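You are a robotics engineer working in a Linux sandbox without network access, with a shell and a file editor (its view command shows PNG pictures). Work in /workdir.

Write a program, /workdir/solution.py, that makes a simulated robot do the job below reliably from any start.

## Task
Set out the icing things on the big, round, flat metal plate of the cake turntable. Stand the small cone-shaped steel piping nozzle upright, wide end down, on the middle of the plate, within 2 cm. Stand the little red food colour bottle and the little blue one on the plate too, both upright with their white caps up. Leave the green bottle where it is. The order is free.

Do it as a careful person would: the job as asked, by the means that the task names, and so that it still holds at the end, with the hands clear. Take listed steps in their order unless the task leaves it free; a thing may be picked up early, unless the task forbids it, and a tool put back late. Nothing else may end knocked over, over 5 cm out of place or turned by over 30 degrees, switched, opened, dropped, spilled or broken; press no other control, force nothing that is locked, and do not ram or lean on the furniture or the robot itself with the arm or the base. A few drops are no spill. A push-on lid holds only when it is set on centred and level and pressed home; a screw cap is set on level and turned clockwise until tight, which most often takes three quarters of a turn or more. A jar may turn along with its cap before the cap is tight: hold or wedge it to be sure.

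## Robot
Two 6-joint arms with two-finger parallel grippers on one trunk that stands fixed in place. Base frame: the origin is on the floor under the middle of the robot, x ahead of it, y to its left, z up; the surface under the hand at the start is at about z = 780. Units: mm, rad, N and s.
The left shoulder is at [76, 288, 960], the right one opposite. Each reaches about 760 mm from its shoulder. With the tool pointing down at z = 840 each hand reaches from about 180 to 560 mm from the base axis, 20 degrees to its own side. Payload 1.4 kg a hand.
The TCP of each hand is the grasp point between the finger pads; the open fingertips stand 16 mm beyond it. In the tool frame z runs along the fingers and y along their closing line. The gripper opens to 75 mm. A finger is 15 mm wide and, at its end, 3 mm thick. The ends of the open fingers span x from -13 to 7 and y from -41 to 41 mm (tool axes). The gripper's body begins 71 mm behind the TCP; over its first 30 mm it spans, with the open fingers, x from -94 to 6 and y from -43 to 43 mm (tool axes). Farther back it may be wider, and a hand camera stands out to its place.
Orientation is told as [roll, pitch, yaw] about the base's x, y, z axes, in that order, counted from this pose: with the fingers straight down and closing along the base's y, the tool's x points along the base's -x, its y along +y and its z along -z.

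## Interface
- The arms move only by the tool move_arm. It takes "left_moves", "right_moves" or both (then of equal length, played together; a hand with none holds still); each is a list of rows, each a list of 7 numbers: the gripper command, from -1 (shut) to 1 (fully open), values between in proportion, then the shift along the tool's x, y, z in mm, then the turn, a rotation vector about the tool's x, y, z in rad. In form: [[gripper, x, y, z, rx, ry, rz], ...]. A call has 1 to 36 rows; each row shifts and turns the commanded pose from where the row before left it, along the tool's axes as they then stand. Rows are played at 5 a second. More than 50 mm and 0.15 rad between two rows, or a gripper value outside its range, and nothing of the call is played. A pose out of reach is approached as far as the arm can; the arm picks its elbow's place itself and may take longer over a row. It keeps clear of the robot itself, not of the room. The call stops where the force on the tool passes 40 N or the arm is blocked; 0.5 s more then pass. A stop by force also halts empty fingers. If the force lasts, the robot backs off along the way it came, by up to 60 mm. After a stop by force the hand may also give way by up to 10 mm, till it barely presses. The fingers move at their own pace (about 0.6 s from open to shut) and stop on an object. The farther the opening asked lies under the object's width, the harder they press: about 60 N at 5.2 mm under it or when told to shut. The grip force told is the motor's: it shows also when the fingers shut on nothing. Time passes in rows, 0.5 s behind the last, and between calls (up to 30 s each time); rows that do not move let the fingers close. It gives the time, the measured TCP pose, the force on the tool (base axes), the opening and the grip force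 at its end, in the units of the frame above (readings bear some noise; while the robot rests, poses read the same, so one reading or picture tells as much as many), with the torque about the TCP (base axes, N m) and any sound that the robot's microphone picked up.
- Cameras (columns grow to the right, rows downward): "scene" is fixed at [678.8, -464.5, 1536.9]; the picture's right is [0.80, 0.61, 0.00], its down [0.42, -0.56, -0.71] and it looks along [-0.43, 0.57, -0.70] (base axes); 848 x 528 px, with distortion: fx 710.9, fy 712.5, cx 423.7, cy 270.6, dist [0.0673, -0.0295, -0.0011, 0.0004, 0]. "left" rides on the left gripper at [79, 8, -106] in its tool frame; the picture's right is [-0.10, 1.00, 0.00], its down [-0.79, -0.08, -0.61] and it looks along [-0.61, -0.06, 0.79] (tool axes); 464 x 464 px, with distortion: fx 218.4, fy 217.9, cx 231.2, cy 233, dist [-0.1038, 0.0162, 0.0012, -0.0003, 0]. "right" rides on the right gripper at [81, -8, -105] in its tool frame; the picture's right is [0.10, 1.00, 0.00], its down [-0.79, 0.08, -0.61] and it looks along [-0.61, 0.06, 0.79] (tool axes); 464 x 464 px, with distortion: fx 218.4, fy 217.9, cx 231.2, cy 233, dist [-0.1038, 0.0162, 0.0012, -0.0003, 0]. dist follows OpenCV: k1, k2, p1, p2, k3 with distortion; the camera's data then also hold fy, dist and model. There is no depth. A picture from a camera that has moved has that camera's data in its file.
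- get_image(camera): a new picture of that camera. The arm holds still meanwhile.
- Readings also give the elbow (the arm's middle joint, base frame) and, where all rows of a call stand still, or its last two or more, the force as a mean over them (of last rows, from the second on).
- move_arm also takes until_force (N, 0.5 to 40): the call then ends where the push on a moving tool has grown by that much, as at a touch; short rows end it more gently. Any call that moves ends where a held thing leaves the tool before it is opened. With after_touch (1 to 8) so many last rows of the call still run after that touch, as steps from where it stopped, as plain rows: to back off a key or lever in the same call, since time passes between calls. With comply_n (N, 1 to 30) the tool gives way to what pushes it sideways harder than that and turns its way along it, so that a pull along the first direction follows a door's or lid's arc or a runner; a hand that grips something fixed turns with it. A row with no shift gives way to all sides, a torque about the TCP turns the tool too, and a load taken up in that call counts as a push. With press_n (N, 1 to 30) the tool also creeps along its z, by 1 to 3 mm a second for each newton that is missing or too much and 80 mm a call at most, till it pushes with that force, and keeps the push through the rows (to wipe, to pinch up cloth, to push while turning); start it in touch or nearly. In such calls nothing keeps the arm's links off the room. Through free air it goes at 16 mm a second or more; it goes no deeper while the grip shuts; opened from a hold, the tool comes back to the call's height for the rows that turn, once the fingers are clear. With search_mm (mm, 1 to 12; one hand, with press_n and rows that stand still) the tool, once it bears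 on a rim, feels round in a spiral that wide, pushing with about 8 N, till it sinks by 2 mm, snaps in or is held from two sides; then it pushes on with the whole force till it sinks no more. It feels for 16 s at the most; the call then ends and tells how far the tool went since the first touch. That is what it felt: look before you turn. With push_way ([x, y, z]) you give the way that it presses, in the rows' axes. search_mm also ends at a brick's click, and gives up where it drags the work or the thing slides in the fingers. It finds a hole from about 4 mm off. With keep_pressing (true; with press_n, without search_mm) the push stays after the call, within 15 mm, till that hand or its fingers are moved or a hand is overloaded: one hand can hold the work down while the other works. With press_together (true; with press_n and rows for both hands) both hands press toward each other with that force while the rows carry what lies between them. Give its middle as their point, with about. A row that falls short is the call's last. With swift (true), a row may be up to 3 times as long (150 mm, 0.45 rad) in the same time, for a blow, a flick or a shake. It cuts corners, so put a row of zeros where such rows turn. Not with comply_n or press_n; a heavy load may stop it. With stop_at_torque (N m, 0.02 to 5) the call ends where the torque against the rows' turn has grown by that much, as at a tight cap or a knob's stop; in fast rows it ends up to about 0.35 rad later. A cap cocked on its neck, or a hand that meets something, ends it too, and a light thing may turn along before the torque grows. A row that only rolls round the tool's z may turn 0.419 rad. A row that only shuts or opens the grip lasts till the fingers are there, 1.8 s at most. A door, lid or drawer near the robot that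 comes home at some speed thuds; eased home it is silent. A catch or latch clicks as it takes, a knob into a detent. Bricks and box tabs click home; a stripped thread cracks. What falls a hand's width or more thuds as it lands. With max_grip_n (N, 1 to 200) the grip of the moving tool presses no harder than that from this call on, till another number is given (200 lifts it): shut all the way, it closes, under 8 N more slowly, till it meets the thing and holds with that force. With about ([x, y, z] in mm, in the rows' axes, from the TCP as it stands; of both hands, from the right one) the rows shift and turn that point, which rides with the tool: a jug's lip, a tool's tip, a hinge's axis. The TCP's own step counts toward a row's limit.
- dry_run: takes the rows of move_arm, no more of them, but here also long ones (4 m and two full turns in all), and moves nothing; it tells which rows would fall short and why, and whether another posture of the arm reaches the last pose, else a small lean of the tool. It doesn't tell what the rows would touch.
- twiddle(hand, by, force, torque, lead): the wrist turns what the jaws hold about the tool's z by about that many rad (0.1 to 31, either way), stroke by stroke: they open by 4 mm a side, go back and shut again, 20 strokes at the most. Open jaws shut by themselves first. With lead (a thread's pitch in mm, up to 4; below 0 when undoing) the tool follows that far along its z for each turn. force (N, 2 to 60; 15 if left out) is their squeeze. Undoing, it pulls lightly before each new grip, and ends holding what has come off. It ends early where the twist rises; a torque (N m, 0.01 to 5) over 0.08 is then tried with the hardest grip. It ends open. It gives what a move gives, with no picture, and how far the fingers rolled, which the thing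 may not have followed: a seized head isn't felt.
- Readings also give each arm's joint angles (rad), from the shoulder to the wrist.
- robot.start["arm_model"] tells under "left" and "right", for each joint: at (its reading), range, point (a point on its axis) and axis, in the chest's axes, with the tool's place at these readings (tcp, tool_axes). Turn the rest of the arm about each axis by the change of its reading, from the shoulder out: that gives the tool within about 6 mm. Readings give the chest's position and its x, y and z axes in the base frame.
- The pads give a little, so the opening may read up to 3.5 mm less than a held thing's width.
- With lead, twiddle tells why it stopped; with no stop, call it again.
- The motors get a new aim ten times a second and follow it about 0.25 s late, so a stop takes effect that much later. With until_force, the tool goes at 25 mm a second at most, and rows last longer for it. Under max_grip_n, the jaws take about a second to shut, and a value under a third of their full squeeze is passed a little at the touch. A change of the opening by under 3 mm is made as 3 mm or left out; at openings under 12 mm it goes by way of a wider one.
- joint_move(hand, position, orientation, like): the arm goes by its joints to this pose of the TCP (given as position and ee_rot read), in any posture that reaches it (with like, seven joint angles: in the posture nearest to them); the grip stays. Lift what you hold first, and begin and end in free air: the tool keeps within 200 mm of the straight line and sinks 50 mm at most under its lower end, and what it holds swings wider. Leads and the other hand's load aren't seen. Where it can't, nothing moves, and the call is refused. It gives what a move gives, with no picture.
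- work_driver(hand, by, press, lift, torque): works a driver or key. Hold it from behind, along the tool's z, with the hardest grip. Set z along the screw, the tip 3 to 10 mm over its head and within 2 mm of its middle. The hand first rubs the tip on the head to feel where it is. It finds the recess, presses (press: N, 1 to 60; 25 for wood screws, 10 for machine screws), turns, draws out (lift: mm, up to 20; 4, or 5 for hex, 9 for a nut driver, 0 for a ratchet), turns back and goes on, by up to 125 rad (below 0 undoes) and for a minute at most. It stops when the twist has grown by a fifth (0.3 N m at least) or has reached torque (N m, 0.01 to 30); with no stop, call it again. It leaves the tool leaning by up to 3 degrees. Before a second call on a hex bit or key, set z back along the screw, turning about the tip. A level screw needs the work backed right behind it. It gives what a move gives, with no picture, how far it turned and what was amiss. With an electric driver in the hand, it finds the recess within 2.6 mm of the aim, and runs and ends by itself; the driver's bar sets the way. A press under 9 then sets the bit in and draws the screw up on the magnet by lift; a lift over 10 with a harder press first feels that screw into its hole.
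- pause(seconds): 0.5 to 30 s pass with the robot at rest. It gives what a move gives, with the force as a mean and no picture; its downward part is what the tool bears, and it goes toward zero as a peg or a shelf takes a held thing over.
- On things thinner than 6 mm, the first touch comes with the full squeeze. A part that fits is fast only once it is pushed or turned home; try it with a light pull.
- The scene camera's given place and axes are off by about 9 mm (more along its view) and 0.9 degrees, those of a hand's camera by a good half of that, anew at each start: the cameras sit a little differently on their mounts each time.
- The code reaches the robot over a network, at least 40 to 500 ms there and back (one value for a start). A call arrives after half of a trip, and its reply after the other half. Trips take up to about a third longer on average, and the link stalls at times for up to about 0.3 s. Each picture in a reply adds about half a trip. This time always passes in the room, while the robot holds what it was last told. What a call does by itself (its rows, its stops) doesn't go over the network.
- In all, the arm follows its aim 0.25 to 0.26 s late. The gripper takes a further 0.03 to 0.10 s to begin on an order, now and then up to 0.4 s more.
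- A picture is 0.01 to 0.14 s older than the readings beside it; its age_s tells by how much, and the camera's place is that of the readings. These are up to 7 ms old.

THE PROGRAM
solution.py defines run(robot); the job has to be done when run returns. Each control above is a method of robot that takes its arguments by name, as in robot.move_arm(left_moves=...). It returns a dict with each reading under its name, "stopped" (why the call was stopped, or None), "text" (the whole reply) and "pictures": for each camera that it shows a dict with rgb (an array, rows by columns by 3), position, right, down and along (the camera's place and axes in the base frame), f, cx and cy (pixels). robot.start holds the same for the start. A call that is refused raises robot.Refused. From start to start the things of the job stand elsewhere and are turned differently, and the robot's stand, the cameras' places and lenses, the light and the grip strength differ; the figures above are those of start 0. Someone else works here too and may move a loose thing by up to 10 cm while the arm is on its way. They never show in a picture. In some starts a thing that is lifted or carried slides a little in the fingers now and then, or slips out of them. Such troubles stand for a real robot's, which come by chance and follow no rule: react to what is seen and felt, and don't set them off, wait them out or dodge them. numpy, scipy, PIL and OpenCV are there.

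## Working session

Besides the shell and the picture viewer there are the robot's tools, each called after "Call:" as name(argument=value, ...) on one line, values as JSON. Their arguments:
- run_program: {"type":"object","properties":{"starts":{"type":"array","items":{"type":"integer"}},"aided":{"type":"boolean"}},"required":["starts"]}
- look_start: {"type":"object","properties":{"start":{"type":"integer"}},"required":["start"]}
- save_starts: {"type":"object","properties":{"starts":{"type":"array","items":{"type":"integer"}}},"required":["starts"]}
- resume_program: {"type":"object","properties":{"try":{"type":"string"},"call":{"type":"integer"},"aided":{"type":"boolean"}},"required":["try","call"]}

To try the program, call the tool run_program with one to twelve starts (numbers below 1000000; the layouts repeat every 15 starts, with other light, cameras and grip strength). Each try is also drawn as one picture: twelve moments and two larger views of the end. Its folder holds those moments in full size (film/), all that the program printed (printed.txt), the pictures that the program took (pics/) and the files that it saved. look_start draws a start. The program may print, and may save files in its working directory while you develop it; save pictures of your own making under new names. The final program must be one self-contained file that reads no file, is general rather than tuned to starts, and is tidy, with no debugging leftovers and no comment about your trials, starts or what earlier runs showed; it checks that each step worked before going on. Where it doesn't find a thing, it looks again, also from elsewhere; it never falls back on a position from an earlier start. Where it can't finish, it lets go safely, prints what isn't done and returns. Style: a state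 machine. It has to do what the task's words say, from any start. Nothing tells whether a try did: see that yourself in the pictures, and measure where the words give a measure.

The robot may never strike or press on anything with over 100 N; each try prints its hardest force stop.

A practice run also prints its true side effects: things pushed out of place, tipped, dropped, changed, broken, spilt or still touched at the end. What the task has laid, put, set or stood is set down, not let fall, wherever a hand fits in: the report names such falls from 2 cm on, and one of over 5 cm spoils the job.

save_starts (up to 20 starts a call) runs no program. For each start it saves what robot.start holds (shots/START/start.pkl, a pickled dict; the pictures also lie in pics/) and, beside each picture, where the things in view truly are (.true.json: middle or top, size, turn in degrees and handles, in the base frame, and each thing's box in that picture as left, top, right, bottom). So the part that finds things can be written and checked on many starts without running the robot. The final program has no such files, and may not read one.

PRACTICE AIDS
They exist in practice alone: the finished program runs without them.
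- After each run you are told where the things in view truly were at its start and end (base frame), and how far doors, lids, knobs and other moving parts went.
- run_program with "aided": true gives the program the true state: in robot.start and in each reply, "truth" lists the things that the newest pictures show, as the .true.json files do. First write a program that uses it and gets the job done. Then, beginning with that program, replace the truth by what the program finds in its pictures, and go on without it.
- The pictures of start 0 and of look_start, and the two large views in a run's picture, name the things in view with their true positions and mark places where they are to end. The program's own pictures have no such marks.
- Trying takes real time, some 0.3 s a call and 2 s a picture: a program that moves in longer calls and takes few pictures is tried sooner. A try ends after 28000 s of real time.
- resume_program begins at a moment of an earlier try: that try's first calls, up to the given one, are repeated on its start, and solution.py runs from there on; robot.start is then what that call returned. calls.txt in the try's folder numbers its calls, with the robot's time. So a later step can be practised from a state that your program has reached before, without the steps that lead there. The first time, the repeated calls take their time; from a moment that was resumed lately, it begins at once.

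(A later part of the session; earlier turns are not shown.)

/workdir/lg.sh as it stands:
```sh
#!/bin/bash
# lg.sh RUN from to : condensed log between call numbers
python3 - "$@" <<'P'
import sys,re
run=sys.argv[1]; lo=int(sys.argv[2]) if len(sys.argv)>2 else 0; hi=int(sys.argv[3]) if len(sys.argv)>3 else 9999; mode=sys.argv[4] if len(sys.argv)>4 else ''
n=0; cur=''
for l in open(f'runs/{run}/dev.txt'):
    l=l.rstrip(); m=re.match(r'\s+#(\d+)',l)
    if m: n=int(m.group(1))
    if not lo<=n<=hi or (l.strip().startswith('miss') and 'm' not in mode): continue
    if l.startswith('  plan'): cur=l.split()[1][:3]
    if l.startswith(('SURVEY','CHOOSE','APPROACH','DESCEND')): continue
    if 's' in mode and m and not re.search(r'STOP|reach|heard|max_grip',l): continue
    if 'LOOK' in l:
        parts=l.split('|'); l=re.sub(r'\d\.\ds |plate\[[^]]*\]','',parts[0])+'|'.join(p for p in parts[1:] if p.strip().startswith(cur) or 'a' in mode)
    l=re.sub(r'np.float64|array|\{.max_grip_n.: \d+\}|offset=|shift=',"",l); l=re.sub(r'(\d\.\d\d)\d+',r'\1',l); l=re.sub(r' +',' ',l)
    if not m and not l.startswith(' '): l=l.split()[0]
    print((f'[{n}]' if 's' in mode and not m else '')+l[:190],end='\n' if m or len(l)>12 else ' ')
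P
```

Call:
run_program(starts=[39,40,41,43,44,46,51,59], aided=true)

```text
start 39: the program ran to its end; ended at 466 s after 169 calls; force stops 0; side effects: none; picture: runs/019_start39/film.png
truly, at the start (base frame, mm): piping nozzle middle [367.0, 219.0, 801.0], turned 114.0 degrees; cake turntable plate top top [488.0, 150.0, 874.0], turned 90.0 degrees; food colour bottle middle [357.0, -109.0, 817.0], turned -117.0 degrees; food colour bottle middle [453.0, -46.0, 817.0], turned -151.0 degrees; oil dish middle [420.0, -410.0, 798.0], turned 90.0 degrees; cake turntable plate middle [488.0, 150.0, 868.0], turned to -0.0 degrees (shut 0.0, open 360.0); small baking tin middle [640.0, -410.0, 787.0], turned 90.0 degrees; cake turntable middle [488.0, 150.0, 820.0], turned -90.0 degrees; food colour bottle middle [668.0, -90.0, 817.0], turned 90.0 degrees; pastry brush middle [800.0, -250.0, 785.0], turned 90.0 degrees
truly, at the end (base frame, mm): piping nozzle middle [406.0, 263.0, 801.0], turned 114.0 degrees; cake turntable plate top top [488.0, 150.0, 874.0], turned 90.0 degrees; food colour bottle middle [357.0, -109.0, 817.0], turned -117.0 degrees; food colour bottle middle [453.0, -46.0, 817.0], turned -151.0 degrees; oil dish middle [420.0, -410.0, 798.0], turned 90.0 degrees; cake turntable plate middle [488.0, 150.0, 868.0], turned to -0.0 degrees (shut 0.0, open 360.0); dumpling wrapper press middle [545.0, 550.0, 808.0], turned -90.0 degrees; cake turntable middle [488.0, 150.0, 820.0], turned -90.0 degrees; small baking tin middle [640.0, -410.0, 787.0], turned 90.0 degrees; dumpling wrapper press lever middle [691.0, 550.0, 948.0], turned to 100.0 degrees (shut 0.0, open 100.0)
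truly, parts that move: cake turntable plate turns from 0 (shut) to 360 (open) degrees: -0 at the start, -0 to -0 on the way, -0 at the end; dumpling wrapper press lever turns from 0 (shut) to 100 (open) degrees: 100 at the start, 100 to 100 on the way, 100 at the end; table drawer eight slides from 0 (shut) to 270 (open) mm: 0 at the start, 0 to 0 on the way, 0 at the end; table drawer nine slides from 0 (shut) to 270 (open) mm: 0 at the start, 0 to 0 on the way, 0 at the end
not done: the piping nozzle hasn't been stood in its place
not done: the red bottle hasn't been stood in its place
not done: the blue bottle hasn't been stood in its place
states 118 pics 97 real 1693 []

start 40: the program ran to its end; ended at 148 s after 81 calls; force stops 0; side effects: none; picture: runs/019_start40/film.png
truly, at the start (base frame, mm): piping nozzle middle [423.0, 9.0, 801.0], turned -144.0 degrees; cake turntable plate top top [570.0, 25.0, 874.0], turned 90.0 degrees; food colour bottle middle [376.0, -97.0, 817.0], turned -160.0 degrees; food colour bottle middle [594.0, -257.0, 817.0], turned -37.0 degrees; cake turntable plate middle [570.0, 25.0, 868.0], turned to -0.0 degrees (shut 0.0, open 360.0); dumpling wrapper press middle [595.0, 500.0, 808.0], turned -90.0 degrees; cake turntable middle [570.0, 25.0, 820.0], turned -90.0 degrees
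truly, at the end (base frame, mm): piping nozzle middle [565.0, 27.0, 895.0], turned -88.0 degrees; cake turntable plate top top [570.0, 25.0, 874.0], turned 98.0 degrees; food colour bottle middle [509.0, 15.0, 911.0], turned -125.0 degrees; food colour bottle middle [575.0, -39.0, 911.0], turned 5.0 degrees; oil dish middle [470.0, -460.0, 798.0], turned 90.0 degrees; dumpling wrapper press middle [595.0, 500.0, 808.0], turned -90.0 degrees; table drawer seven middle [553.0, -367.0, 671.0], slid to 0.0 (shut 0.0, open 270.0)
truly, parts that move: cake turntable plate turns from 0 (shut) to 360 (open) degrees: -0 at the start, -0 to 8.5 on the way, 8.5 at the end; table drawer nine slides from 0 (shut) to 270 (open) mm: 0 at the start, 0 to 0 on the way, 0 at the end; table drawer eight slides from 0 (shut) to 270 (open) mm: 0 at the start, 0 to 0 on the way, 0 at the end; table drawer seven slides from 0 (shut) to 270 (open) mm: 0 at the start, 0 to 0 on the way, 0 at the end
states 38 pics 23 real 433 []

start 41: the program ran to its end; ended at 124 s after 80 calls; force stops 0; side effects: none; picture: runs/019_start41/film.png
truly, at the start (base frame, mm): piping nozzle middle [362.0, 39.0, 801.0], turned 23.0 degrees; cake turntable plate top top [570.0, 90.0, 874.0], turned 90.0 degrees; food colour bottle middle [416.0, -92.0, 817.0], turned -165.0 degrees; food colour bottle middle [757.0, -106.0, 817.0], turned -169.0 degrees; oil dish middle [470.0, -410.0, 798.0], turned 90.0 degrees; table drawer seven middle [553.0, -317.0, 671.0], slid to 0.0 (shut 0.0, open 270.0); small baking tin middle [690.0, -410.0, 787.0], turned 90.0 degrees; cake turntable plate middle [570.0, 90.0, 868.0], turned to -0.0 degrees (shut 0.0, open 360.0); food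 colour bottle middle [750.0, -150.0, 817.0], turned 90.0 degrees; cake turntable middle [570.0, 90.0, 820.0], turned -90.0 degrees
truly, at the end (base frame, mm): piping nozzle middle [575.0, 87.0, 895.0], turned 66.0 degrees; cake turntable plate top top [570.0, 90.0, 874.0], turned 86.0 degrees; food colour bottle middle [508.0, 86.0, 911.0], turned -140.0 degrees; food colour bottle middle [571.0, 24.0, 911.0], turned -133.0 degrees; oil dish middle [470.0, -410.0, 798.0], turned 90.0 degrees; dumpling wrapper press middle [595.0, 550.0, 808.0], turned -90.0 degrees; cake turntable plate middle [570.0, 90.0, 868.0], turned to -3.6 degrees (shut 0.0, open 360.0); table drawer seven middle [553.0, -317.0, 671.0], slid to 0.0 (shut 0.0, open 270.0)
truly, parts that move: table drawer seven slides from 0 (shut) to 270 (open) mm: 0 at the start, 0 to 0 on the way, 0 at the end; cake turntable plate turns from 0 (shut) to 360 (open) degrees: -0 at the start, -6.9 to -0 on the way, -3.6 at the end; table drawer eight slides from 0 (shut) to 270 (open) mm: 0 at the start, 0 to 0 on the way, 0 at the end; butane stove cartridge lever slides from 0 (shut) to 52 (open) mm: 0 at the start, 0 to 0 on the way, 0 at the end
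states 36 pics 23 real 410 []

start 43: the program ran to its end; ended at 124 s after 78 calls; force stops 0; side effects: none; picture: runs/019_start43/film.png
truly, at the start (base frame, mm): piping nozzle middle [343.0, 215.0, 801.0], turned 75.0 degrees; cake turntable plate top top [520.0, 189.0, 874.0], turned 90.0 degrees; food colour bottle middle [373.0, 7.0, 817.0], turned -151.0 degrees; food colour bottle middle [676.0, -103.0, 817.0], turned -59.0 degrees; oil dish middle [420.0, -410.0, 798.0], turned 90.0 degrees; small baking tin middle [640.0, -410.0, 787.0], turned 90.0 degrees; cake turntable plate middle [520.0, 189.0, 868.0], turned to -0.0 degrees (shut 0.0, open 360.0); cake turntable middle [520.0, 189.0, 820.0], turned -90.0 degrees; food colour bottle middle [700.0, -51.0, 817.0], turned 90.0 degrees
truly, at the end (base frame, mm): piping nozzle middle [526.0, 188.0, 895.0], turned 105.0 degrees; cake turntable plate top top [520.0, 189.0, 874.0], turned 68.0 degrees; food colour bottle middle [467.0, 154.0, 911.0], turned -108.0 degrees; food colour bottle middle [555.0, 131.0, 911.0], turned -35.0 degrees; oil dish middle [420.0, -410.0, 798.0], turned 90.0 degrees; cake turntable plate middle [520.0, 189.0, 868.0], turned to -21.7 degrees (shut 0.0, open 360.0); cake turntable middle [520.0, 189.0, 820.0], turned -90.0 degrees; dumpling wrapper press middle [545.0, 550.0, 808.0], turned -90.0 degrees; small baking tin middle [640.0, -410.0, 787.0], turned 90.0 degrees; dumpling wrapper press lever middle [691.0, 550.0, 948.0], turned to 100.0 degrees (shut 0.0, open 100.0)
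truly, parts that move: cake turntable plate turns from 0 (shut) to 360 (open) degrees: -0 at the start, -27 to -0 on the way, -21.7 at the end; table drawer eight slides from 0 (shut) to 270 (open) mm: 0 at the start, 0 to 0 on the way, 0 at the end; table drawer seven slides from 0 (shut) to 270 (open) mm: 0 at the start, 0 to 0 on the way, 0 at the end; table drawer nine slides from 0 (shut) to 270 (open) mm: 0 at the start, 0 to 0 on the way, 0 at the end; dumpling wrapper press lever turns from 0 (shut) to 100 (open) degrees: 100 at the start, 100 to 100 on the way, 100 at the end; butane stove cartridge lever slides from 0 (shut) to 52 (open) mm: 0 at the start, 0 to 0 on the way, 0 at the end
states 35 pics 21 real 371 []

start 44: the program ran to its end; ended at 134 s after 68 calls; force stops 0; side effects: none; picture: runs/019_start44/film.png
truly, at the start (base frame, mm): piping nozzle middle [303.0, 110.0, 801.0], turned 61.0 degrees; cake turntable plate top top [438.0, 100.0, 874.0], turned 90.0 degrees; food colour bottle middle [287.0, 4.0, 817.0], turned 89.0 degrees; food colour bottle middle [537.0, -91.0, 817.0], turned 146.0 degrees; oil dish middle [370.0, -460.0, 798.0], turned 90.0 degrees; cake turntable plate middle [438.0, 100.0, 868.0], turned to -0.0 degrees (shut 0.0, open 360.0); small baking tin middle [590.0, -460.0, 787.0], turned 90.0 degrees; food colour bottle middle [618.0, -140.0, 817.0], turned 90.0 degrees; cake turntable middle [438.0, 100.0, 820.0], turned -90.0 degrees; pastry brush middle [750.0, -300.0, 785.0], turned 90.0 degrees; chocolate sauce bottle middle [738.0, -50.0, 859.0], turned 90.0 degrees; lid middle [738.0, -50.0, 950.0], turned 90.0 degrees
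truly, at the end (base frame, mm): piping nozzle middle [303.0, 110.0, 801.0], turned 61.0 degrees; cake turntable plate top top [438.0, 100.0, 874.0], turned 99.0 degrees; food colour bottle middle [373.0, 92.0, 911.0], turned -164.0 degrees; food colour bottle middle [479.0, 48.0, 911.0], turned 152.0 degrees; oil dish middle [370.0, -460.0, 798.0], turned 90.0 degrees; dumpling wrapper press middle [495.0, 500.0, 808.0], turned -90.0 degrees; cake turntable plate middle [438.0, 100.0, 868.0], turned to 9.3 degrees (shut 0.0, open 360.0); dumpling wrapper press lever middle [641.0, 500.0, 948.0], turned to 100.0 degrees (shut 0.0, open 100.0); small baking tin middle [590.0, -460.0, 787.0], turned 90.0 degrees; cake turntable middle [438.0, 100.0, 820.0], turned -90.0 degrees
truly, parts that move: cake turntable plate turns from 0 (shut) to 360 (open) degrees: -0 at the start, -0.7 to 9.3 on the way, 9.3 at the end; dumpling wrapper press lever turns from 0 (shut) to 100 (open) degrees: 100 at the start, 100 to 100 on the way, 100 at the end
DESCEND: left hand out of reach, approached as far as the arm can
not done: the piping nozzle hasn't been stood in its place
states 31 pics 21 real 440 []

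start 46: the program ran to its end; ended at 690 s after 318 calls; force stops 0; side effects: piping nozzle was dropped, not set down; piping nozzle was let fall 9 cm into its place; picture: runs/019_start46/film.png
truly, at the start (base frame, mm): piping nozzle middle [410.0, 34.0, 801.0], turned -93.0 degrees; cake turntable plate top top [520.0, -4.0, 874.0], turned 90.0 degrees; food colour bottle middle [428.0, -283.0, 817.0], turned -106.0 degrees; food colour bottle middle [640.0, -187.0, 817.0], turned -83.0 degrees; cake turntable plate middle [520.0, -4.0, 868.0], turned to -0.0 degrees (shut 0.0, open 360.0); dumpling wrapper press middle [545.0, 450.0, 808.0], turned -90.0 degrees; cake turntable middle [520.0, -4.0, 820.0], turned -90.0 degrees; dumpling wrapper press lever middle [691.0, 450.0, 948.0], turned to 100.0 degrees (shut 0.0, open 100.0)
truly, at the end (base frame, mm): piping nozzle middle [413.0, 16.0, 801.0], turned -9.0 degrees; cake turntable plate top top [520.0, -4.0, 874.0], turned 90.0 degrees; food colour bottle middle [428.0, -283.0, 817.0], turned -106.0 degrees; food colour bottle middle [640.0, -187.0, 817.0], turned -83.0 degrees; oil dish middle [420.0, -510.0, 798.0], turned 90.0 degrees; dumpling wrapper press middle [545.0, 450.0, 808.0], turned -90.0 degrees; small baking tin middle [640.0, -510.0, 787.0], turned 90.0 degrees
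truly, parts that move: cake turntable plate turns from 0 (shut) to 360 (open) degrees: -0 at the start, -0 to -0 on the way, -0 at the end; dumpling wrapper press lever turns from 0 (shut) to 100 (open) degrees: 100 at the start, 100 to 100 on the way, 100 at the end

CARRY: stopped in row 10 (left hand): the held thing left the tool; the commanded pose is now the measured one
the piping nozzle has slipped out of the fingers
DESCEND: right hand out of reach, approached as far as the arm can
DESCEND: left hand out of reach, approached as far as the arm can
RECOVER: left hand out of reach, approached as far as the arm can
RECOVER: left hand out of reach, approached as far as the arm can
DESCEND: right hand out of reach, approached as far as the arm can
RECOVER: right hand out of reach, approached as far as the arm can
RECOVER: right hand out of reach, approached as far as the arm can
DESCEND: right hand out of reach, approached as far as the arm can
DESCEND: right hand out of reach, approached as far as the arm can
DESCEND: right hand out of reach, approached as far as the arm can
DESCEND: right hand out of reach, approached as far as the arm can
RECOVER: right hand out of reach, approached as far as the arm can
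RECOVER: right hand out of reach, approached as far as the arm can
DESCEND: right hand out of reach, approached as far as the arm can
DESCEND: left hand out of reach, approached as far as the arm can
DESCEND: right hand out of reach, approached as far as the arm can
DESCEND: left hand out of reach, approached as far as the arm can
RECOVER: left hand out of reach, approached as far as the arm can
RECOVER: left hand out of reach, approached as far as the arm can
DESCEND: right hand out of reach, approached as far as the arm can
DESCEND: right hand out of reach, approached as far as the arm can
RECOVER: right hand out of reach, approached as far as the arm can
RECOVER: right hand out of reach, approached as far as the arm can
DESCEND: right hand out of reach, approached as far as the arm can
DESCEND: right hand out of reach, approached as far as the arm can
DESCEND: left hand out of reach, approached as far as the arm can
RECOVER: left hand out of reach, approached as far as the arm can
RECOVER: left hand out of reach, approached as far as the arm can
DESCEND: right hand out of reach, approached as far as the arm can
DESCEND: right hand out of reach, approached as far as the arm can
RECOVER: right hand out of reach, approached as far as the arm can
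RECOVER: right hand out of reach, approached as far as the arm can
not done: the piping nozzle hasn't been stood in its place
not done: the red bottle hasn't been stood in its place
not done: the blue bottle hasn't been stood in its place
states 145 pics 122 real 1870 []

start 51: the program ran to its end; ended at 463 s after 161 calls; force stops 0; side effects: none; picture: runs/019_start51/film.png
truly, at the start (base frame, mm): piping nozzle middle [353.0, 221.0, 801.0], turned 12.0 degrees; cake turntable plate top top [480.0, 150.0, 874.0], turned 90.0 degrees; food colour bottle middle [365.0, 39.0, 817.0], turned -63.0 degrees; food colour bottle middle [656.0, 80.0, 817.0], turned -2.0 degrees; oil dish middle [420.0, -410.0, 798.0], turned 90.0 degrees; cake turntable plate middle [480.0, 150.0, 868.0], turned to -0.0 degrees (shut 0.0, open 360.0); small baking tin middle [640.0, -410.0, 787.0], turned 90.0 degrees; cake turntable middle [480.0, 150.0, 820.0], turned -90.0 degrees; food colour bottle middle [660.0, -90.0, 817.0], turned 90.0 degrees; pastry brush middle [800.0, -250.0, 785.0], turned 90.0 degrees
truly, at the end (base frame, mm): piping nozzle middle [353.0, 221.0, 801.0], turned 12.0 degrees; cake turntable plate top top [480.0, 150.0, 874.0], turned 90.0 degrees; food colour bottle middle [365.0, 39.0, 817.0], turned -63.0 degrees; food colour bottle middle [656.0, 80.0, 817.0], turned -2.0 degrees; oil dish middle [420.0, -410.0, 798.0], turned 90.0 degrees; cake turntable plate middle [480.0, 150.0, 868.0], turned to -0.0 degrees (shut 0.0, open 360.0); dumpling wrapper press middle [545.0, 550.0, 808.0], turned -90.0 degrees; cake turntable middle [480.0, 150.0, 820.0], turned -90.0 degrees; small baking tin middle [640.0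, -410.0, 787.0], turned 90.0 degrees; dumpling wrapper press lever middle [691.0, 550.0, 948.0], turned to 100.0 degrees (shut 0.0, open 100.0)
truly, parts that move: cake turntable plate turns from 0 (shut) to 360 (open) degrees: -0 at the start, -0 to -0 on the way, -0 at the end; dumpling wrapper press lever turns from 0 (shut) to 100 (open) degrees: 100 at the start, 100 to 100 on the way, 100 at the end
not done: the piping nozzle hasn't been stood in its place
not done: the red bottle hasn't been stood in its place
not done: the blue bottle hasn't been stood in its place
states 113 pics 94 real 1249 []

start 59: the program ran to its end; ended at 314 s after 174 calls; force stops 0; side effects: none; picture: runs/019_start59/film.png
truly, at the start (base frame, mm): piping nozzle middle [303.0, 110.0, 801.0], turned 61.0 degrees; cake turntable plate top top [438.0, 100.0, 874.0], turned 90.0 degrees; food colour bottle middle [287.0, 4.0, 817.0], turned 89.0 degrees; food colour bottle middle [537.0, -91.0, 817.0], turned 146.0 degrees; oil dish middle [370.0, -460.0, 798.0], turned 90.0 degrees; cake turntable plate middle [438.0, 100.0, 868.0], turned to -0.0 degrees (shut 0.0, open 360.0); small baking tin middle [590.0, -460.0, 787.0], turned 90.0 degrees; food colour bottle middle [618.0, -140.0, 817.0], turned 90.0 degrees; cake turntable middle [438.0, 100.0, 820.0], turned -90.0 degrees; pastry brush middle [750.0, -300.0, 785.0], turned 90.0 degrees; chocolate sauce bottle middle [738.0, -50.0, 859.0], turned 90.0 degrees; lid middle [738.0, -50.0, 950.0], turned 90.0 degrees
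truly, at the end (base frame, mm): piping nozzle middle [303.0, 110.0, 801.0], turned 61.0 degrees; cake turntable plate top top [438.0, 100.0, 874.0], turned 93.0 degrees; food colour bottle middle [368.0, 99.0, 911.0], turned -170.0 degrees; food colour bottle middle [474.0, 44.0, 911.0], turned 152.0 degrees; oil dish middle [370.0, -460.0, 798.0], turned 90.0 degrees; dumpling wrapper press middle [495.0, 500.0, 808.0], turned -90.0 degrees; cake turntable plate middle [438.0, 100.0, 868.0], turned to 3.5 degrees (shut 0.0, open 360.0); dumpling wrapper press lever middle [641.0, 500.0, 948.0], turned to 100.0 degrees (shut 0.0, open 100.0); small baking tin middle [590.0, -460.0, 787.0], turned 90.0 degrees; cake turntable middle [438.0, 100.0, 820.0], turned -90.0 degrees
truly, parts that move: cake turntable plate turns from 0 (shut) to 360 (open) degrees: -0 at the start, -0.4 to 3.5 on the way, 3.5 at the end; dumpling wrapper press lever turns from 0 (shut) to 100 (open) degrees: 100 at the start, 100 to 100 on the way, 100 at the end
DESCEND: left hand out of reach, approached as far as the arm can
DESCEND: left hand out of reach, approached as far as the arm can
DESCEND: left hand out of reach, approached as far as the arm can
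DESCEND: left hand out of reach, approached as far as the arm can
DESCEND: left hand out of reach, approached as far as the arm can
DESCEND: left hand out of reach, approached as far as the arm can
DESCEND: left hand out of reach, approached as far as the arm can
DESCEND: left hand out of reach, approached as far as the arm can
DESCEND: left hand out of reach, approached as far as the arm can
DESCEND: left hand out of reach, approached as far as the arm can
DESCEND: left hand out of reach, approached as far as the arm can
not done: the piping nozzle hasn't been stood in its place
states 79 pics 67 real 855 []
```

```bash
cd /workdir && ./lg.sh 019_start51 0 22 | cut -c1-150| grep -v "rows1 "; echo; ./lg.sh 019_start39 0 30 | cut -c1-150| grep -v "rows1 " | tail -12; echo; grep -h "out of reach\|row [0-9]" runs/019_start44/dev.txt runs/019_start59/dev.txt runs/019_start46/dev.txt | grep "#" | sed 's/F\[.*gf[0-9.]*//; s/  */ /g' | cut -c1-200 | awk '!s[substr($0,index($0,"(row")+7,22) int(NR/8)]++'
```

```text
 #0 LOOK scene [0.82, 0.58, 0.63] err[ 2.2 -0.6] red-0 None | blu+1 st [659.6 79.6 0. ] err[ 3.6 -0.4 0. ] tilt0 | gre+1 st [664.1 -91.6 0. ] err[ 4.1
 #0 LOOK left [0.97, 0.9, 0.67, 0.77] err[-1.6 -3.4] red+1 st [359.8 37.8 0. ] err[-5.2 -1.2 0. ] tilt0 | pip+1 st [354.6 221.4 0. ] err[1.6 0.4 0.2] 
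 #0 LOOK right [0.95, 0.85] err[-1.2 -2.6] blu+2 st [656.2 78. 0. ] err[ 0.2 -2. 0. ] tilt0
 #1 t5 r rows11 g1.00 pos[ 276.2 -403.8 1004.6] F[ 3. -0.6 2. ] gap75.0 gf0.0
 #2 t7 l rows7 g1.00 pos[332.5 225.6 901.7] F[ 3.1 -1. 1.3] gap75.0 gf0.0
 #3 LOOK left [0.97, 0.93, 0.84, 0.71] err[-2.4 -1.3] red+2 st [359.3 39.5 0. ] err[-5.7 0.5 0. ] tilt0 | pip+2 st [351.8 222.9 0. ] err[-1.2 1.9 0.2]
 plan piping nozzle standing left h16 op50 pitch -0.50 spin 114 -> Place(([0., 0., 0.]), yaw=(1.46))
 #4 t17 l rows29 g1.00 pos[335.7 245.5 945. ] F[3.5 1.1 1. ] gap75.0 gf0.1
 #5 LOOK left [0.93, 0.86, 0.62, 0.59] err[-3.6 1.3] pip+3 st [349.1 222.6 0. ] err[-3.9 1.6 0.2] tilt0
 #6 t20 l rows8 g0.33 pos[342.8 243.5 849.3] F[-1.1 1.6 -1.2] gap50.0 gf0.1
 #7 LOOK left [0.97] err[-4. 1.8] pip-0 st [348.4 222.6 0. ]
 #8 LOOK left [0.96] err[-4.1 1.9] pip-0 None
 #9 t30 l rows35 g0.33 pos[341. 233.2 944.7] F[-4. 1.4 -1.1] gap50.0 gf0.1
 #10 LOOK left [0.89, 0.79, 0.66] err[-4.9 2.3] pip+1 st [346.7 223. 0. ] err[-6.3 2. 0.2] tilt0
 #11 t33 l rows8 g0.33 pos[292.4 294.2 930.4] F[2.1 0.6 2.4] gap50.0 gf0.0
 #12 LOOK left [0.85, 0.8] err[-4.9 2.2] pip+2 st [346.9 223. 0. ] err[-6.1 2. 0.2] tilt0
 plan piping nozzle standing left h16 op50 pitch -0.50 spin 114 -> Place(([0., 0., 0.]), yaw=(1.46))
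 #13 t44 l rows35 g0.33 pos[333.2 245.7 913. ] F[ 0.4 -1.5 1.2] gap50.0 gf0.1
 #14 LOOK left [0.9] err[-5.2 2.4] pip-0 st [346.6 222.9 0. ]
 #15 LOOK left [0.9] err[-5.3 2.5] pip-0 None
 #16 t52 l rows29 g0.33 pos[341. 234.1 945.2] F[-4.5 1.2 -2.3] gap50.0 gf0.0
 #17 LOOK left [0.88, 0.78, 0.68] err[-5.9 2.7] pip+1 st [345.8 222.8 0. ] err[-7.2 1.8 0.2] tilt0
 #18 t56 l rows8 g0.33 pos[291.9 294. 931.6] F[ 3.3 -2.1 0.8] gap50.0 gf0.0
 #19 LOOK left [0.83, 0.77] err[-5.9 2.7] pip+2 st [345.9 222.7 0. ] err[-7.1 1.7 0.2] tilt0
 plan piping nozzle standing left h16 op50 pitch -0.50 spin 114 -> Place(([0., 0., 0.]), yaw=(1.46))
 #20 t66 l rows35 g0.33 pos[334.2 246.8 914.1] F[ 0.3 -0.6 1.9] gap50.0 gf0.1
 #21 LOOK left [0.9, 0.4] err[-6.1 2.7] pip+3 st [345.7 223. 0. ] err[-7.3 2. 0.2] tilt0
 #22 t69 l rows7 g0.33 pos[341.1 241.7 847.9] F[2.7 1.2 0.6] gap50.0 gf0.2

 #20 t62 l rows25 g0.33 pos[402.3 285.9 912.3] F[-4.9 -3.4 -0.9] gap50.0 gf0.0
 #21 LOOK left [0.92] err[0.3 6.8] pip-0 st [405.1 269.5 0. ]
 #22 LOOK left [0.92] err[0.2 6.8] pip-0 None
 #23 t69 l rows23 g0.33 pos[341.8 240.2 939.4] F[ 2.4 -0.5 -2. ] gap50.0 gf0.1
 #24 LOOK left [0.81, 0.58, 0.83, 0.51] err[0.3 6.8] pip+1 st [404.8 269.2 0. ] err[-1.2 6.2 0.2] tilt0
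 #25 t73 l rows11 g0.33 pos[392.1 282.7 898.8] F[ 0. -0.7 0. ] gap50.0 gf0.1
 #26 LOOK left [0.91, 0.8, 0.49] err[0.2 6.7] pip+2 st [404.8 269.6 0. ] err[-1.2 6.6 0.2] tilt0
 plan piping nozzle standing left h16 op50 pitch -0.50 spin 108 -> Place(([0., 0., 0.]), yaw=(4.18))
 #27 t83 l rows32 g0.33 pos[401.1 285.6 944.1] F[5.4 0.8 0.3] gap50.0 gf0.0
 #28 LOOK left [0.95, 0.53] err[0.1 6.8] pip+3 st [404.8 269.8 0. ] err[-1.2 6.8 0.2] tilt0
 #29 t86 l rows8 g0.33 pos[399.2 289.8 837.9] F[-0.8 -0.6 2.3] gap50.0 gf0.1
 #30 LOOK left [0.94] err[0.1 6.8] pip-0 st [404.8 269.8 0. ]

 #10 t26 l rows13 g-0.04 pos[185.6 94.8 867.7] ["row 13 (row 13: the arm would meet the robot's body; short by 9.0 mm and 0.0 rad)"] 
 #77 t132 l rows13 g0.23 pos[182.6 95.7 869.5] ["row 13 (row 13: the arm would meet the robot's body; short by 14.0 mm and 0.0 rad)"] 
 #31 t73 l rows19 g-1.00 pos[417.4 104.5 918.7] STOP stopped in row 10 (left hand): the held thing left the tool; the commanded pose is now the measured one T[413. 16. 801.] 1
 #61 t141 l rows15 g0.33 pos[294.3 33.7 849.2] ["row 15 (row 15: the arm would meet the robot's body; short by 13.0 mm and 0.0 rad)"] 
 #63 t143 l rows6 g0.33 pos[293. 35.3 850.4] ["row 2 (row 2: the arm would meet the robot's body; short by 7.0 mm and 0.0 rad)"] 
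 #125 t272 r rows15 g0.33 pos[277. 56.6 874.3] ["row 13 (row 13: the arm would meet the robot's body; short by 8.0 mm and 0.0 rad)"] 
 #139 t300 r rows6 g0.33 pos[284.1 63.2 876.8] ["row 1 (row 1: the arm would meet the robot's body; short by 8.0 mm and 0.0 rad)"] 
 #201 t440 l rows6 g0.33 pos[292.6 33.8 852.7] ["row 1 (row 1: the arm would meet the robot's body; short by 5.0 mm and 0.0 rad)"] 
 #218 t478 r rows15 g0.33 pos[278.1 54.2 874.1] ["row 13 (row 13: the arm would meet the robot's body; short by 7.0 mm and 0.0 rad)"] 
 #236 t511 r rows6 g0.33 pos[268.8 69. 887.1] ['row 3 (row 3: joint 4 at its end (1 is at the shoulder); short by 8.0 mm and 0.0 rad)'] 
 #277 t605 l rows15 g0.33 pos[293.2 30.6 853.2] ["row 15 (row 15: the arm would meet the robot's body; short by 11.0 mm and 0.0 rad)"] 
 #279 t607 l rows6 g0.33 pos[293.1 30.6 853.2] ["row 1 (row 1: the arm would meet the robot's body; short by 10.0 mm and 0.017 rad)"] 
```

```bash
cd /workdir; ls; wc -l src/*.py; cat build.sh; cat src/p1.py
```

```text
base.py
build.sh
calib.pkl
calib0.py
calib1.py
col0.py
crops.py
dev.py
fing0.py
fing1.py
lg.sh
over.py
pics
prog.py
replay.py
resid.py
runs
sheet.py
shots
show.py
smoke.py
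solution.py
src
src_v1
start0
t_aims.py
t_creep.py
t_dry.py
t_init.py
t_lie.py
t_lie2.py
t_lieplan.py
t_plan.py
t_plan2.py
t_sink.py
t_sync.py
t_vis0.py
v
vis0.py
    20 src/collect.py
    96 src/devlog.py
    25 src/dry.py
    11 src/exp1.py
    26 src/fric.py
   303 src/p1.py
   708 src/p2.py
   406 src/p3.py
   484 src/p4.py
    59 src/topple.py
  2138 total
#!/bin/bash
cd /workdir
cat src/p1.py src/p2.py src/p3.py src/p4.py > prog.py 2>/dev/null
cp prog.py solution.py
if [ -n "$1" ]; then cat src/$1 >> solution.py; echo "$2" >> solution.py; fi
"""Stand the piping nozzle and the red and blue bottles on the cake turntable.

The program is a state machine (class Task) on top of four helpers:
  World    fits the known shapes to the pictures. One Kalman filter holds where the
           things are, and how far the joints and cameras are off their readings.
  Room     tells how close a hand would come to anything.
  Planner  picks hand, grip and route, so that one grip serves to take and to set down.
  Arms     turns poses into rows of move_arm.
Units are mm and rad, in the base frame unless said otherwise.
"""
import itertools
import math
from contextlib import suppress
from dataclasses import dataclass, replace
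from enum import Enum, auto

import cv2
import numpy as np
from scipy.spatial.distance import cdist
from scipy.spatial.transform import Rotation

# ---------------------------------------------------------------- geometry

UP = np.array([0.0, 0.0, 1.0])


def rot_x(angle):
    c, s = math.cos(angle), math.sin(angle)
    return np.array([[1, 0, 0], [0, c, -s], [0, s, c]])


def rot_y(angle):
    c, s = math.cos(angle), math.sin(angle)
    return np.array([[c, 0, s], [0, 1, 0], [-s, 0, c]])


def rot_z(angle):
    c, s = math.cos(angle), math.sin(angle)
    return np.array([[c, -s, 0], [s, c, 0], [0, 0, 1]])


def heading(angle):
    """The level unit vector at this angle from the base's x."""
    return np.array([math.cos(angle), math.sin(angle), 0.0])


def azimuth(vector):
    return math.atan2(vector[1], vector[0])


def length(vectors):
    return np.sqrt(np.sum(np.square(vectors), axis=-1))


def dot(a, b):
    return np.sum(a * b, axis=-1)


def ring(count):
    """Level unit vectors, evenly spread round the circle."""
    angles = np.arange(count) * 2 * np.pi / count
    return np.stack([np.cos(angles), np.sin(angles), np.zeros(count)], axis=1)


def grid(*axes):
    return np.stack(np.meshgrid(*axes, indexing="ij"), axis=-1).reshape(-1, len(axes))


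class Pose:
    """A place p and a turn R."""

    def __init__(self, p, R=np.eye(3)):
        self.p, self.R = np.asarray(p, float), R

    def __call__(self, points):
        return np.asarray(points) @ self.R.T + self.p

    def __matmul__(self, other):
        return Pose(self(other.p), self.R @ other.R)

    def inverse(self):
        return Pose(-self.p @ self.R, self.R.T)

    def shifted(self, shift):
        return Pose(self.p + shift, self.R)

    def backed_off(self, distance):
        """Drawn back along its own z."""
        return self.shifted(-distance * self.R[:, 2])

    def turn_to(self, other):
        return Rotation.from_matrix(self.R.T @ other.R).as_rotvec()

    def distance(self, other):
        """The shift, or what the turn amounts to at a finger's length, whichever is more."""
        return max(length(other.p - self.p), 50 * length(self.turn_to(other)))

    def steps_to(self, other, shift, turn):
        """Poses on the straight way to the other, at most this far apart."""
        way, axis = other.p - self.p, self.turn_to(other)
        count = max(1, math.ceil(length(way) / shift), math.ceil(length(axis) / turn))
        return [Pose(self.p + t * way, self.R @ Rotation.from_rotvec(t * axis).as_matrix())
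                for t in np.arange(1, count + 1) / count]


# ---------------------------------------------------------------- the robot's build

SIDES = {"left": 1, "right": -1}
OTHER_HAND = {"left": "right", "right": "left"}
FINGERS_DOWN = np.diag([-1.0, 1.0, -1.0])
UPPER_ARM = 264.0
FOREARM = np.array([-60.0, 0.0, 245.0])
WRIST_LINK = 74.0
WRIST_TO_TCP = np.array([44.2, 0.0, 166.3])
LONGEST_REACH = 513.0
JOINT_LOW = np.array([-2.583, -1.536, 0.42, -1.536, 0.035, -2.059])
JOINT_HIGH = np.array([3.019, 2.059, 3.054, 1.536, 3.107, 2.059])
FULL_GAP = 75.0

CAMERA_PLACE = np.array([80.0, 0.0, -106.0])    # in tool axes
PAD = np.array([-2.0, 0.0, 8.0])                # where a gripped thing's axis is to pass
TIP_CORNERS = np.array([(6.0, 0.0, 16.0), (-8.0, 0.0, 16.0)])

# Sections of a finger: tool z, the tool x of its slanted edge, and its thickness.
FINGER_SECTIONS = np.array([(-66, -92, 25), (-56, -92, 23), (-47, -75, 21), (-35, -50, 16),
                            (-22, -37, 11), (-7, -27, 7), (10, -13, 4), (16, -8, 3)], float)
# The edges of a finger that its camera sees: tool x, distance outward from the pad, tool z.
FINGER_OUTLINE = np.array([
    (6.4, 21.7, -47), (6.4, 11, -21.6), (5.7, 7.4, -10.7), (5.8, 2.8, 14.9), (5.8, 0.2, 16.2),
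    (-5.2, 0.2, 16.2), (-13, 0.1, 8), (-27.5, 0.7, -8.7), (-45.1, 1.7, -30.1)])


def arm_base(hand):
    return np.array([60.0, 300.0 * SIDES[hand], 960.0])


def tool_axes(yaw, pitch):
    """Fingers leaning by pitch from straight down towards yaw, closing on a level line."""
    return rot_z(yaw) @ rot_y(-pitch) @ FINGERS_DOWN


def on_finger(points, side, gap):
    """Points of a finger, in tool axes."""
    return (points + (0, gap / 2, 0)) * (1, side, 1)


def finger_skin():
    points = []
    for z in np.linspace(-66, 16, 13):
        edge, thickness = (np.interp(z, *FINGER_SECTIONS[:, (0, k)].T) for k in (1, 2))
        points.append(grid(np.linspace(edge, 6, 2 + int(-edge / 14)), (0, thickness), (z,)))
    return np.concatenate(points)


def body_balls():
    """Centres and radii that cover the gripper's body and its camera, in tool axes."""
    box = grid(np.linspace(-88, 0, 6), np.linspace(-37, 37, 5), (-64, -80, -95))
    others = np.array([(-44, 0, -110, 32), (-44, 0, -135, 32), (10, 0, -124, 12),
                       (35, 0, -124, 12), (60, 0, -124, 14), (88, 8, -117, 18), (88, -8, -117, 18)])
    return np.r_[box, others[:, :3]], np.r_[np.full(len(box), 8.0), others[:, 3]]


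FINGER_SKIN = finger_skin()
BODY_CENTRES, BODY_RADII = body_balls()


def arm_links(hand, q):
    """The elbow, the forearm's end, the wrist and the tool at these joint angles."""
    side = SIDES[hand]
    R = rot_z(-side * q[0])
    shoulder = arm_base(hand) + 20 * R[:, 0]
    R = R @ rot_y(q[1])
    elbow = shoulder + UPPER_ARM * R[:, 2]
    R = R @ rot_y(q[2])
    forearm_end = elbow + R @ FOREARM
    R = R @ rot_y(q[3])
    wrist = Pose(forearm_end + WRIST_LINK * R[:, 2], R)
    R = R @ rot_x(side * (math.pi / 2 - q[4])) @ rot_z(-side * q[5])
    return elbow, forearm_end, wrist, Pose(wrist.p + R @ WRIST_TO_TCP, R)


def tool_pose(hand, q):
    return arm_links(hand, q)[3]


def arm_balls(hand, q, gap):
    """Centres and radii of balls that cover the forearm, the wrist and the hand."""
    elbow, forearm_end, wrist, tool = arm_links(hand, q)
    forearm = np.linspace(elbow, forearm_end, 7)
    fingers = np.concatenate([on_finger(FINGER_SKIN, side, gap) for side in (1, -1)])
    return (np.r_[forearm, wrist([(0, 0, 0), (-50, 0, 0)]), tool(BODY_CENTRES), tool(fingers)],
            np.r_[np.full(9, 42.0), BODY_RADII, np.zeros(len(fingers))])


def joint_angles(hand, pose):
    """The joint angles that give this tool pose, or None where it lies too far off."""
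    side = SIDES[hand]
    wrist = pose.p - pose.R @ WRIST_TO_TCP - arm_base(hand)
    swing = azimuth(wrist)
    M = rot_z(-swing) @ pose.R
    lean = math.atan2(M[0, 2], M[2, 2]) % (2 * math.pi)
    out = math.hypot(wrist[0], wrist[1]) - 20 - WRIST_LINK * math.sin(lean)
    up = wrist[2] - WRIST_LINK * math.cos(lean)
    reach, forearm = math.hypot(out, up), math.hypot(*FOREARM)
    if not 100 < reach < LONGEST_REACH:
        return None
    bend = math.acos((reach ** 2 - UPPER_ARM ** 2 - forearm ** 2) / (2 * UPPER_ARM * forearm))
    shoulder = math.atan2(out, up) - math.atan2(forearm * math.sin(bend),
                                                UPPER_ARM + forearm * math.cos(bend))
    elbow = bend + math.atan2(-FOREARM[0], FOREARM[2])
    return np.array([-side * swing, shoulder, elbow, lean - shoulder - elbow,
                     math.pi / 2 + side * math.asin(np.clip(M[1, 2], -1, 1)),
                     -side * math.atan2(M[1, 0], M[1, 1])])


def read_pose(reading, hand):
    turn = Rotation.from_euler("xyz", reading[hand + "_ee_rot"]).as_matrix()
    return Pose(reading[hand + "_position"], turn @ FINGERS_DOWN)


def read_joints(reading, hand):
    """The six joints that move; the third of the seven readings is a dummy."""
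    return np.delete(np.array(reading[hand + "_joint angles"], float), 2)


# ---------------------------------------------------------------- the things' shapes

TABLE_Z = 780.0
PLATE_UNDERSIDE_Z = 862.0
PLATE_Z = 874.0
PLATE_RADIUS = 130.0
FOOT_RADIUS = 85.0
# Radius, underside and top of the plate, and of the discs that cover its foot and stem.
TURNTABLE_DISCS = ((PLATE_RADIUS, PLATE_UNDERSIDE_Z, PLATE_Z), (FOOT_RADIUS, TABLE_Z, TABLE_Z + 14),
                   (60, TABLE_Z, TABLE_Z + 30), (35, TABLE_Z, PLATE_UNDERSIDE_Z))


@dataclass(frozen=True)
class Shape:
    """A round thing. Profiles and balls are (radius, height over its base)."""
    profiles: tuple     # of its convex parts, from the base up
    balls: tuple        # that fill it, for clearance and for what it hides
    widths: tuple       # (height, what the gripper reads there), where it tapers
    droop: float        # slope of its axis when it lies on its side
    grips: tuple        # (height of the grip, how little it is liked, openings to come in with)
    lying_grips: tuple  # heights at which it is taken when it lies
    lying_force: float  # of that grip; a lying cone shoots out of a hard one

    @property
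    def height(self):
        return self.profiles[-1][-1][1]

    def width_at(self, height):
        return np.interp(height, *zip(*self.widths))

    def height_at(self, width):
        heights, widths = zip(*self.widths[::-1])
        return np.interp(width, widths, heights)

    def balls_at(self, pose):
        radii, heights = np.array(self.balls, float).T
        return pose(heights[:, None] * UP), radii

    def lying_pose(self, spot, angle):
        """With the rim of its base on this spot, and its top pointing at this azimuth."""
        return Pose(spot + self.width_at(0) / 2 * UP,
                    rot_z(angle) @ rot_y(math.pi / 2 + self.droop))


BOTTLE = Shape(
    profiles=(((12, 0), (12.5, 2), (12.5, 42), (7.4, 50)), ((7.4, 50), (7, 60), (3.1, 74))),
    balls=((13, 12), (13, 22), (13, 31), (13, 39), (8, 53), (7, 62), (5, 70)),
    widths=((42, 25), (50, 14.8), (60, 14), (74, 6)),
    droop=0.0,
    grips=((28, 0, (56, 40)), (38, 0.9, (56, 40)), (61, 4, (44, 30))),
    lying_grips=(24, 34),
    lying_force=20)
NOZZLE = Shape(
    profiles=(((12.2, 0), (12.2, 4.5), (3.7, 42.5)),),
    balls=((12, 10), (9.5, 19), (7, 29), (5, 38)),
    widths=((0, 22), (42.5, 7)),
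    droop=0.175,
    grips=((16, 0, (50, 38)), (21, 1.2, (50, 38)), (27, 3, (46, 36))),
    lying_grips=(11, 15),
    lying_force=7)


class Thing:
    """One of the small things. Its three numbers in the filter mean, by its posture:
    standing: x and y of its base;  lying: those and the azimuth of its axis;
    held: tool x and z of its base and its turn about the tool's y."""

    def __init__(self, name, shape, colour, slot):
        self.name, self.shape, self.colour, self.slot = name, shape, colour, slot
        self.posture = None     # None while it isn't known where it is
        self.floor = TABLE_Z    # height of what it rests on
        self.hand = None        # that holds it
        self.sightings = 0      # pictures that have shown it there since it was last missed
        self.last_place = None  # kept when it is lost
        self.may_lie = False    # whether it is also looked for on its side
        self.dropped = False    # since it was last set down
```

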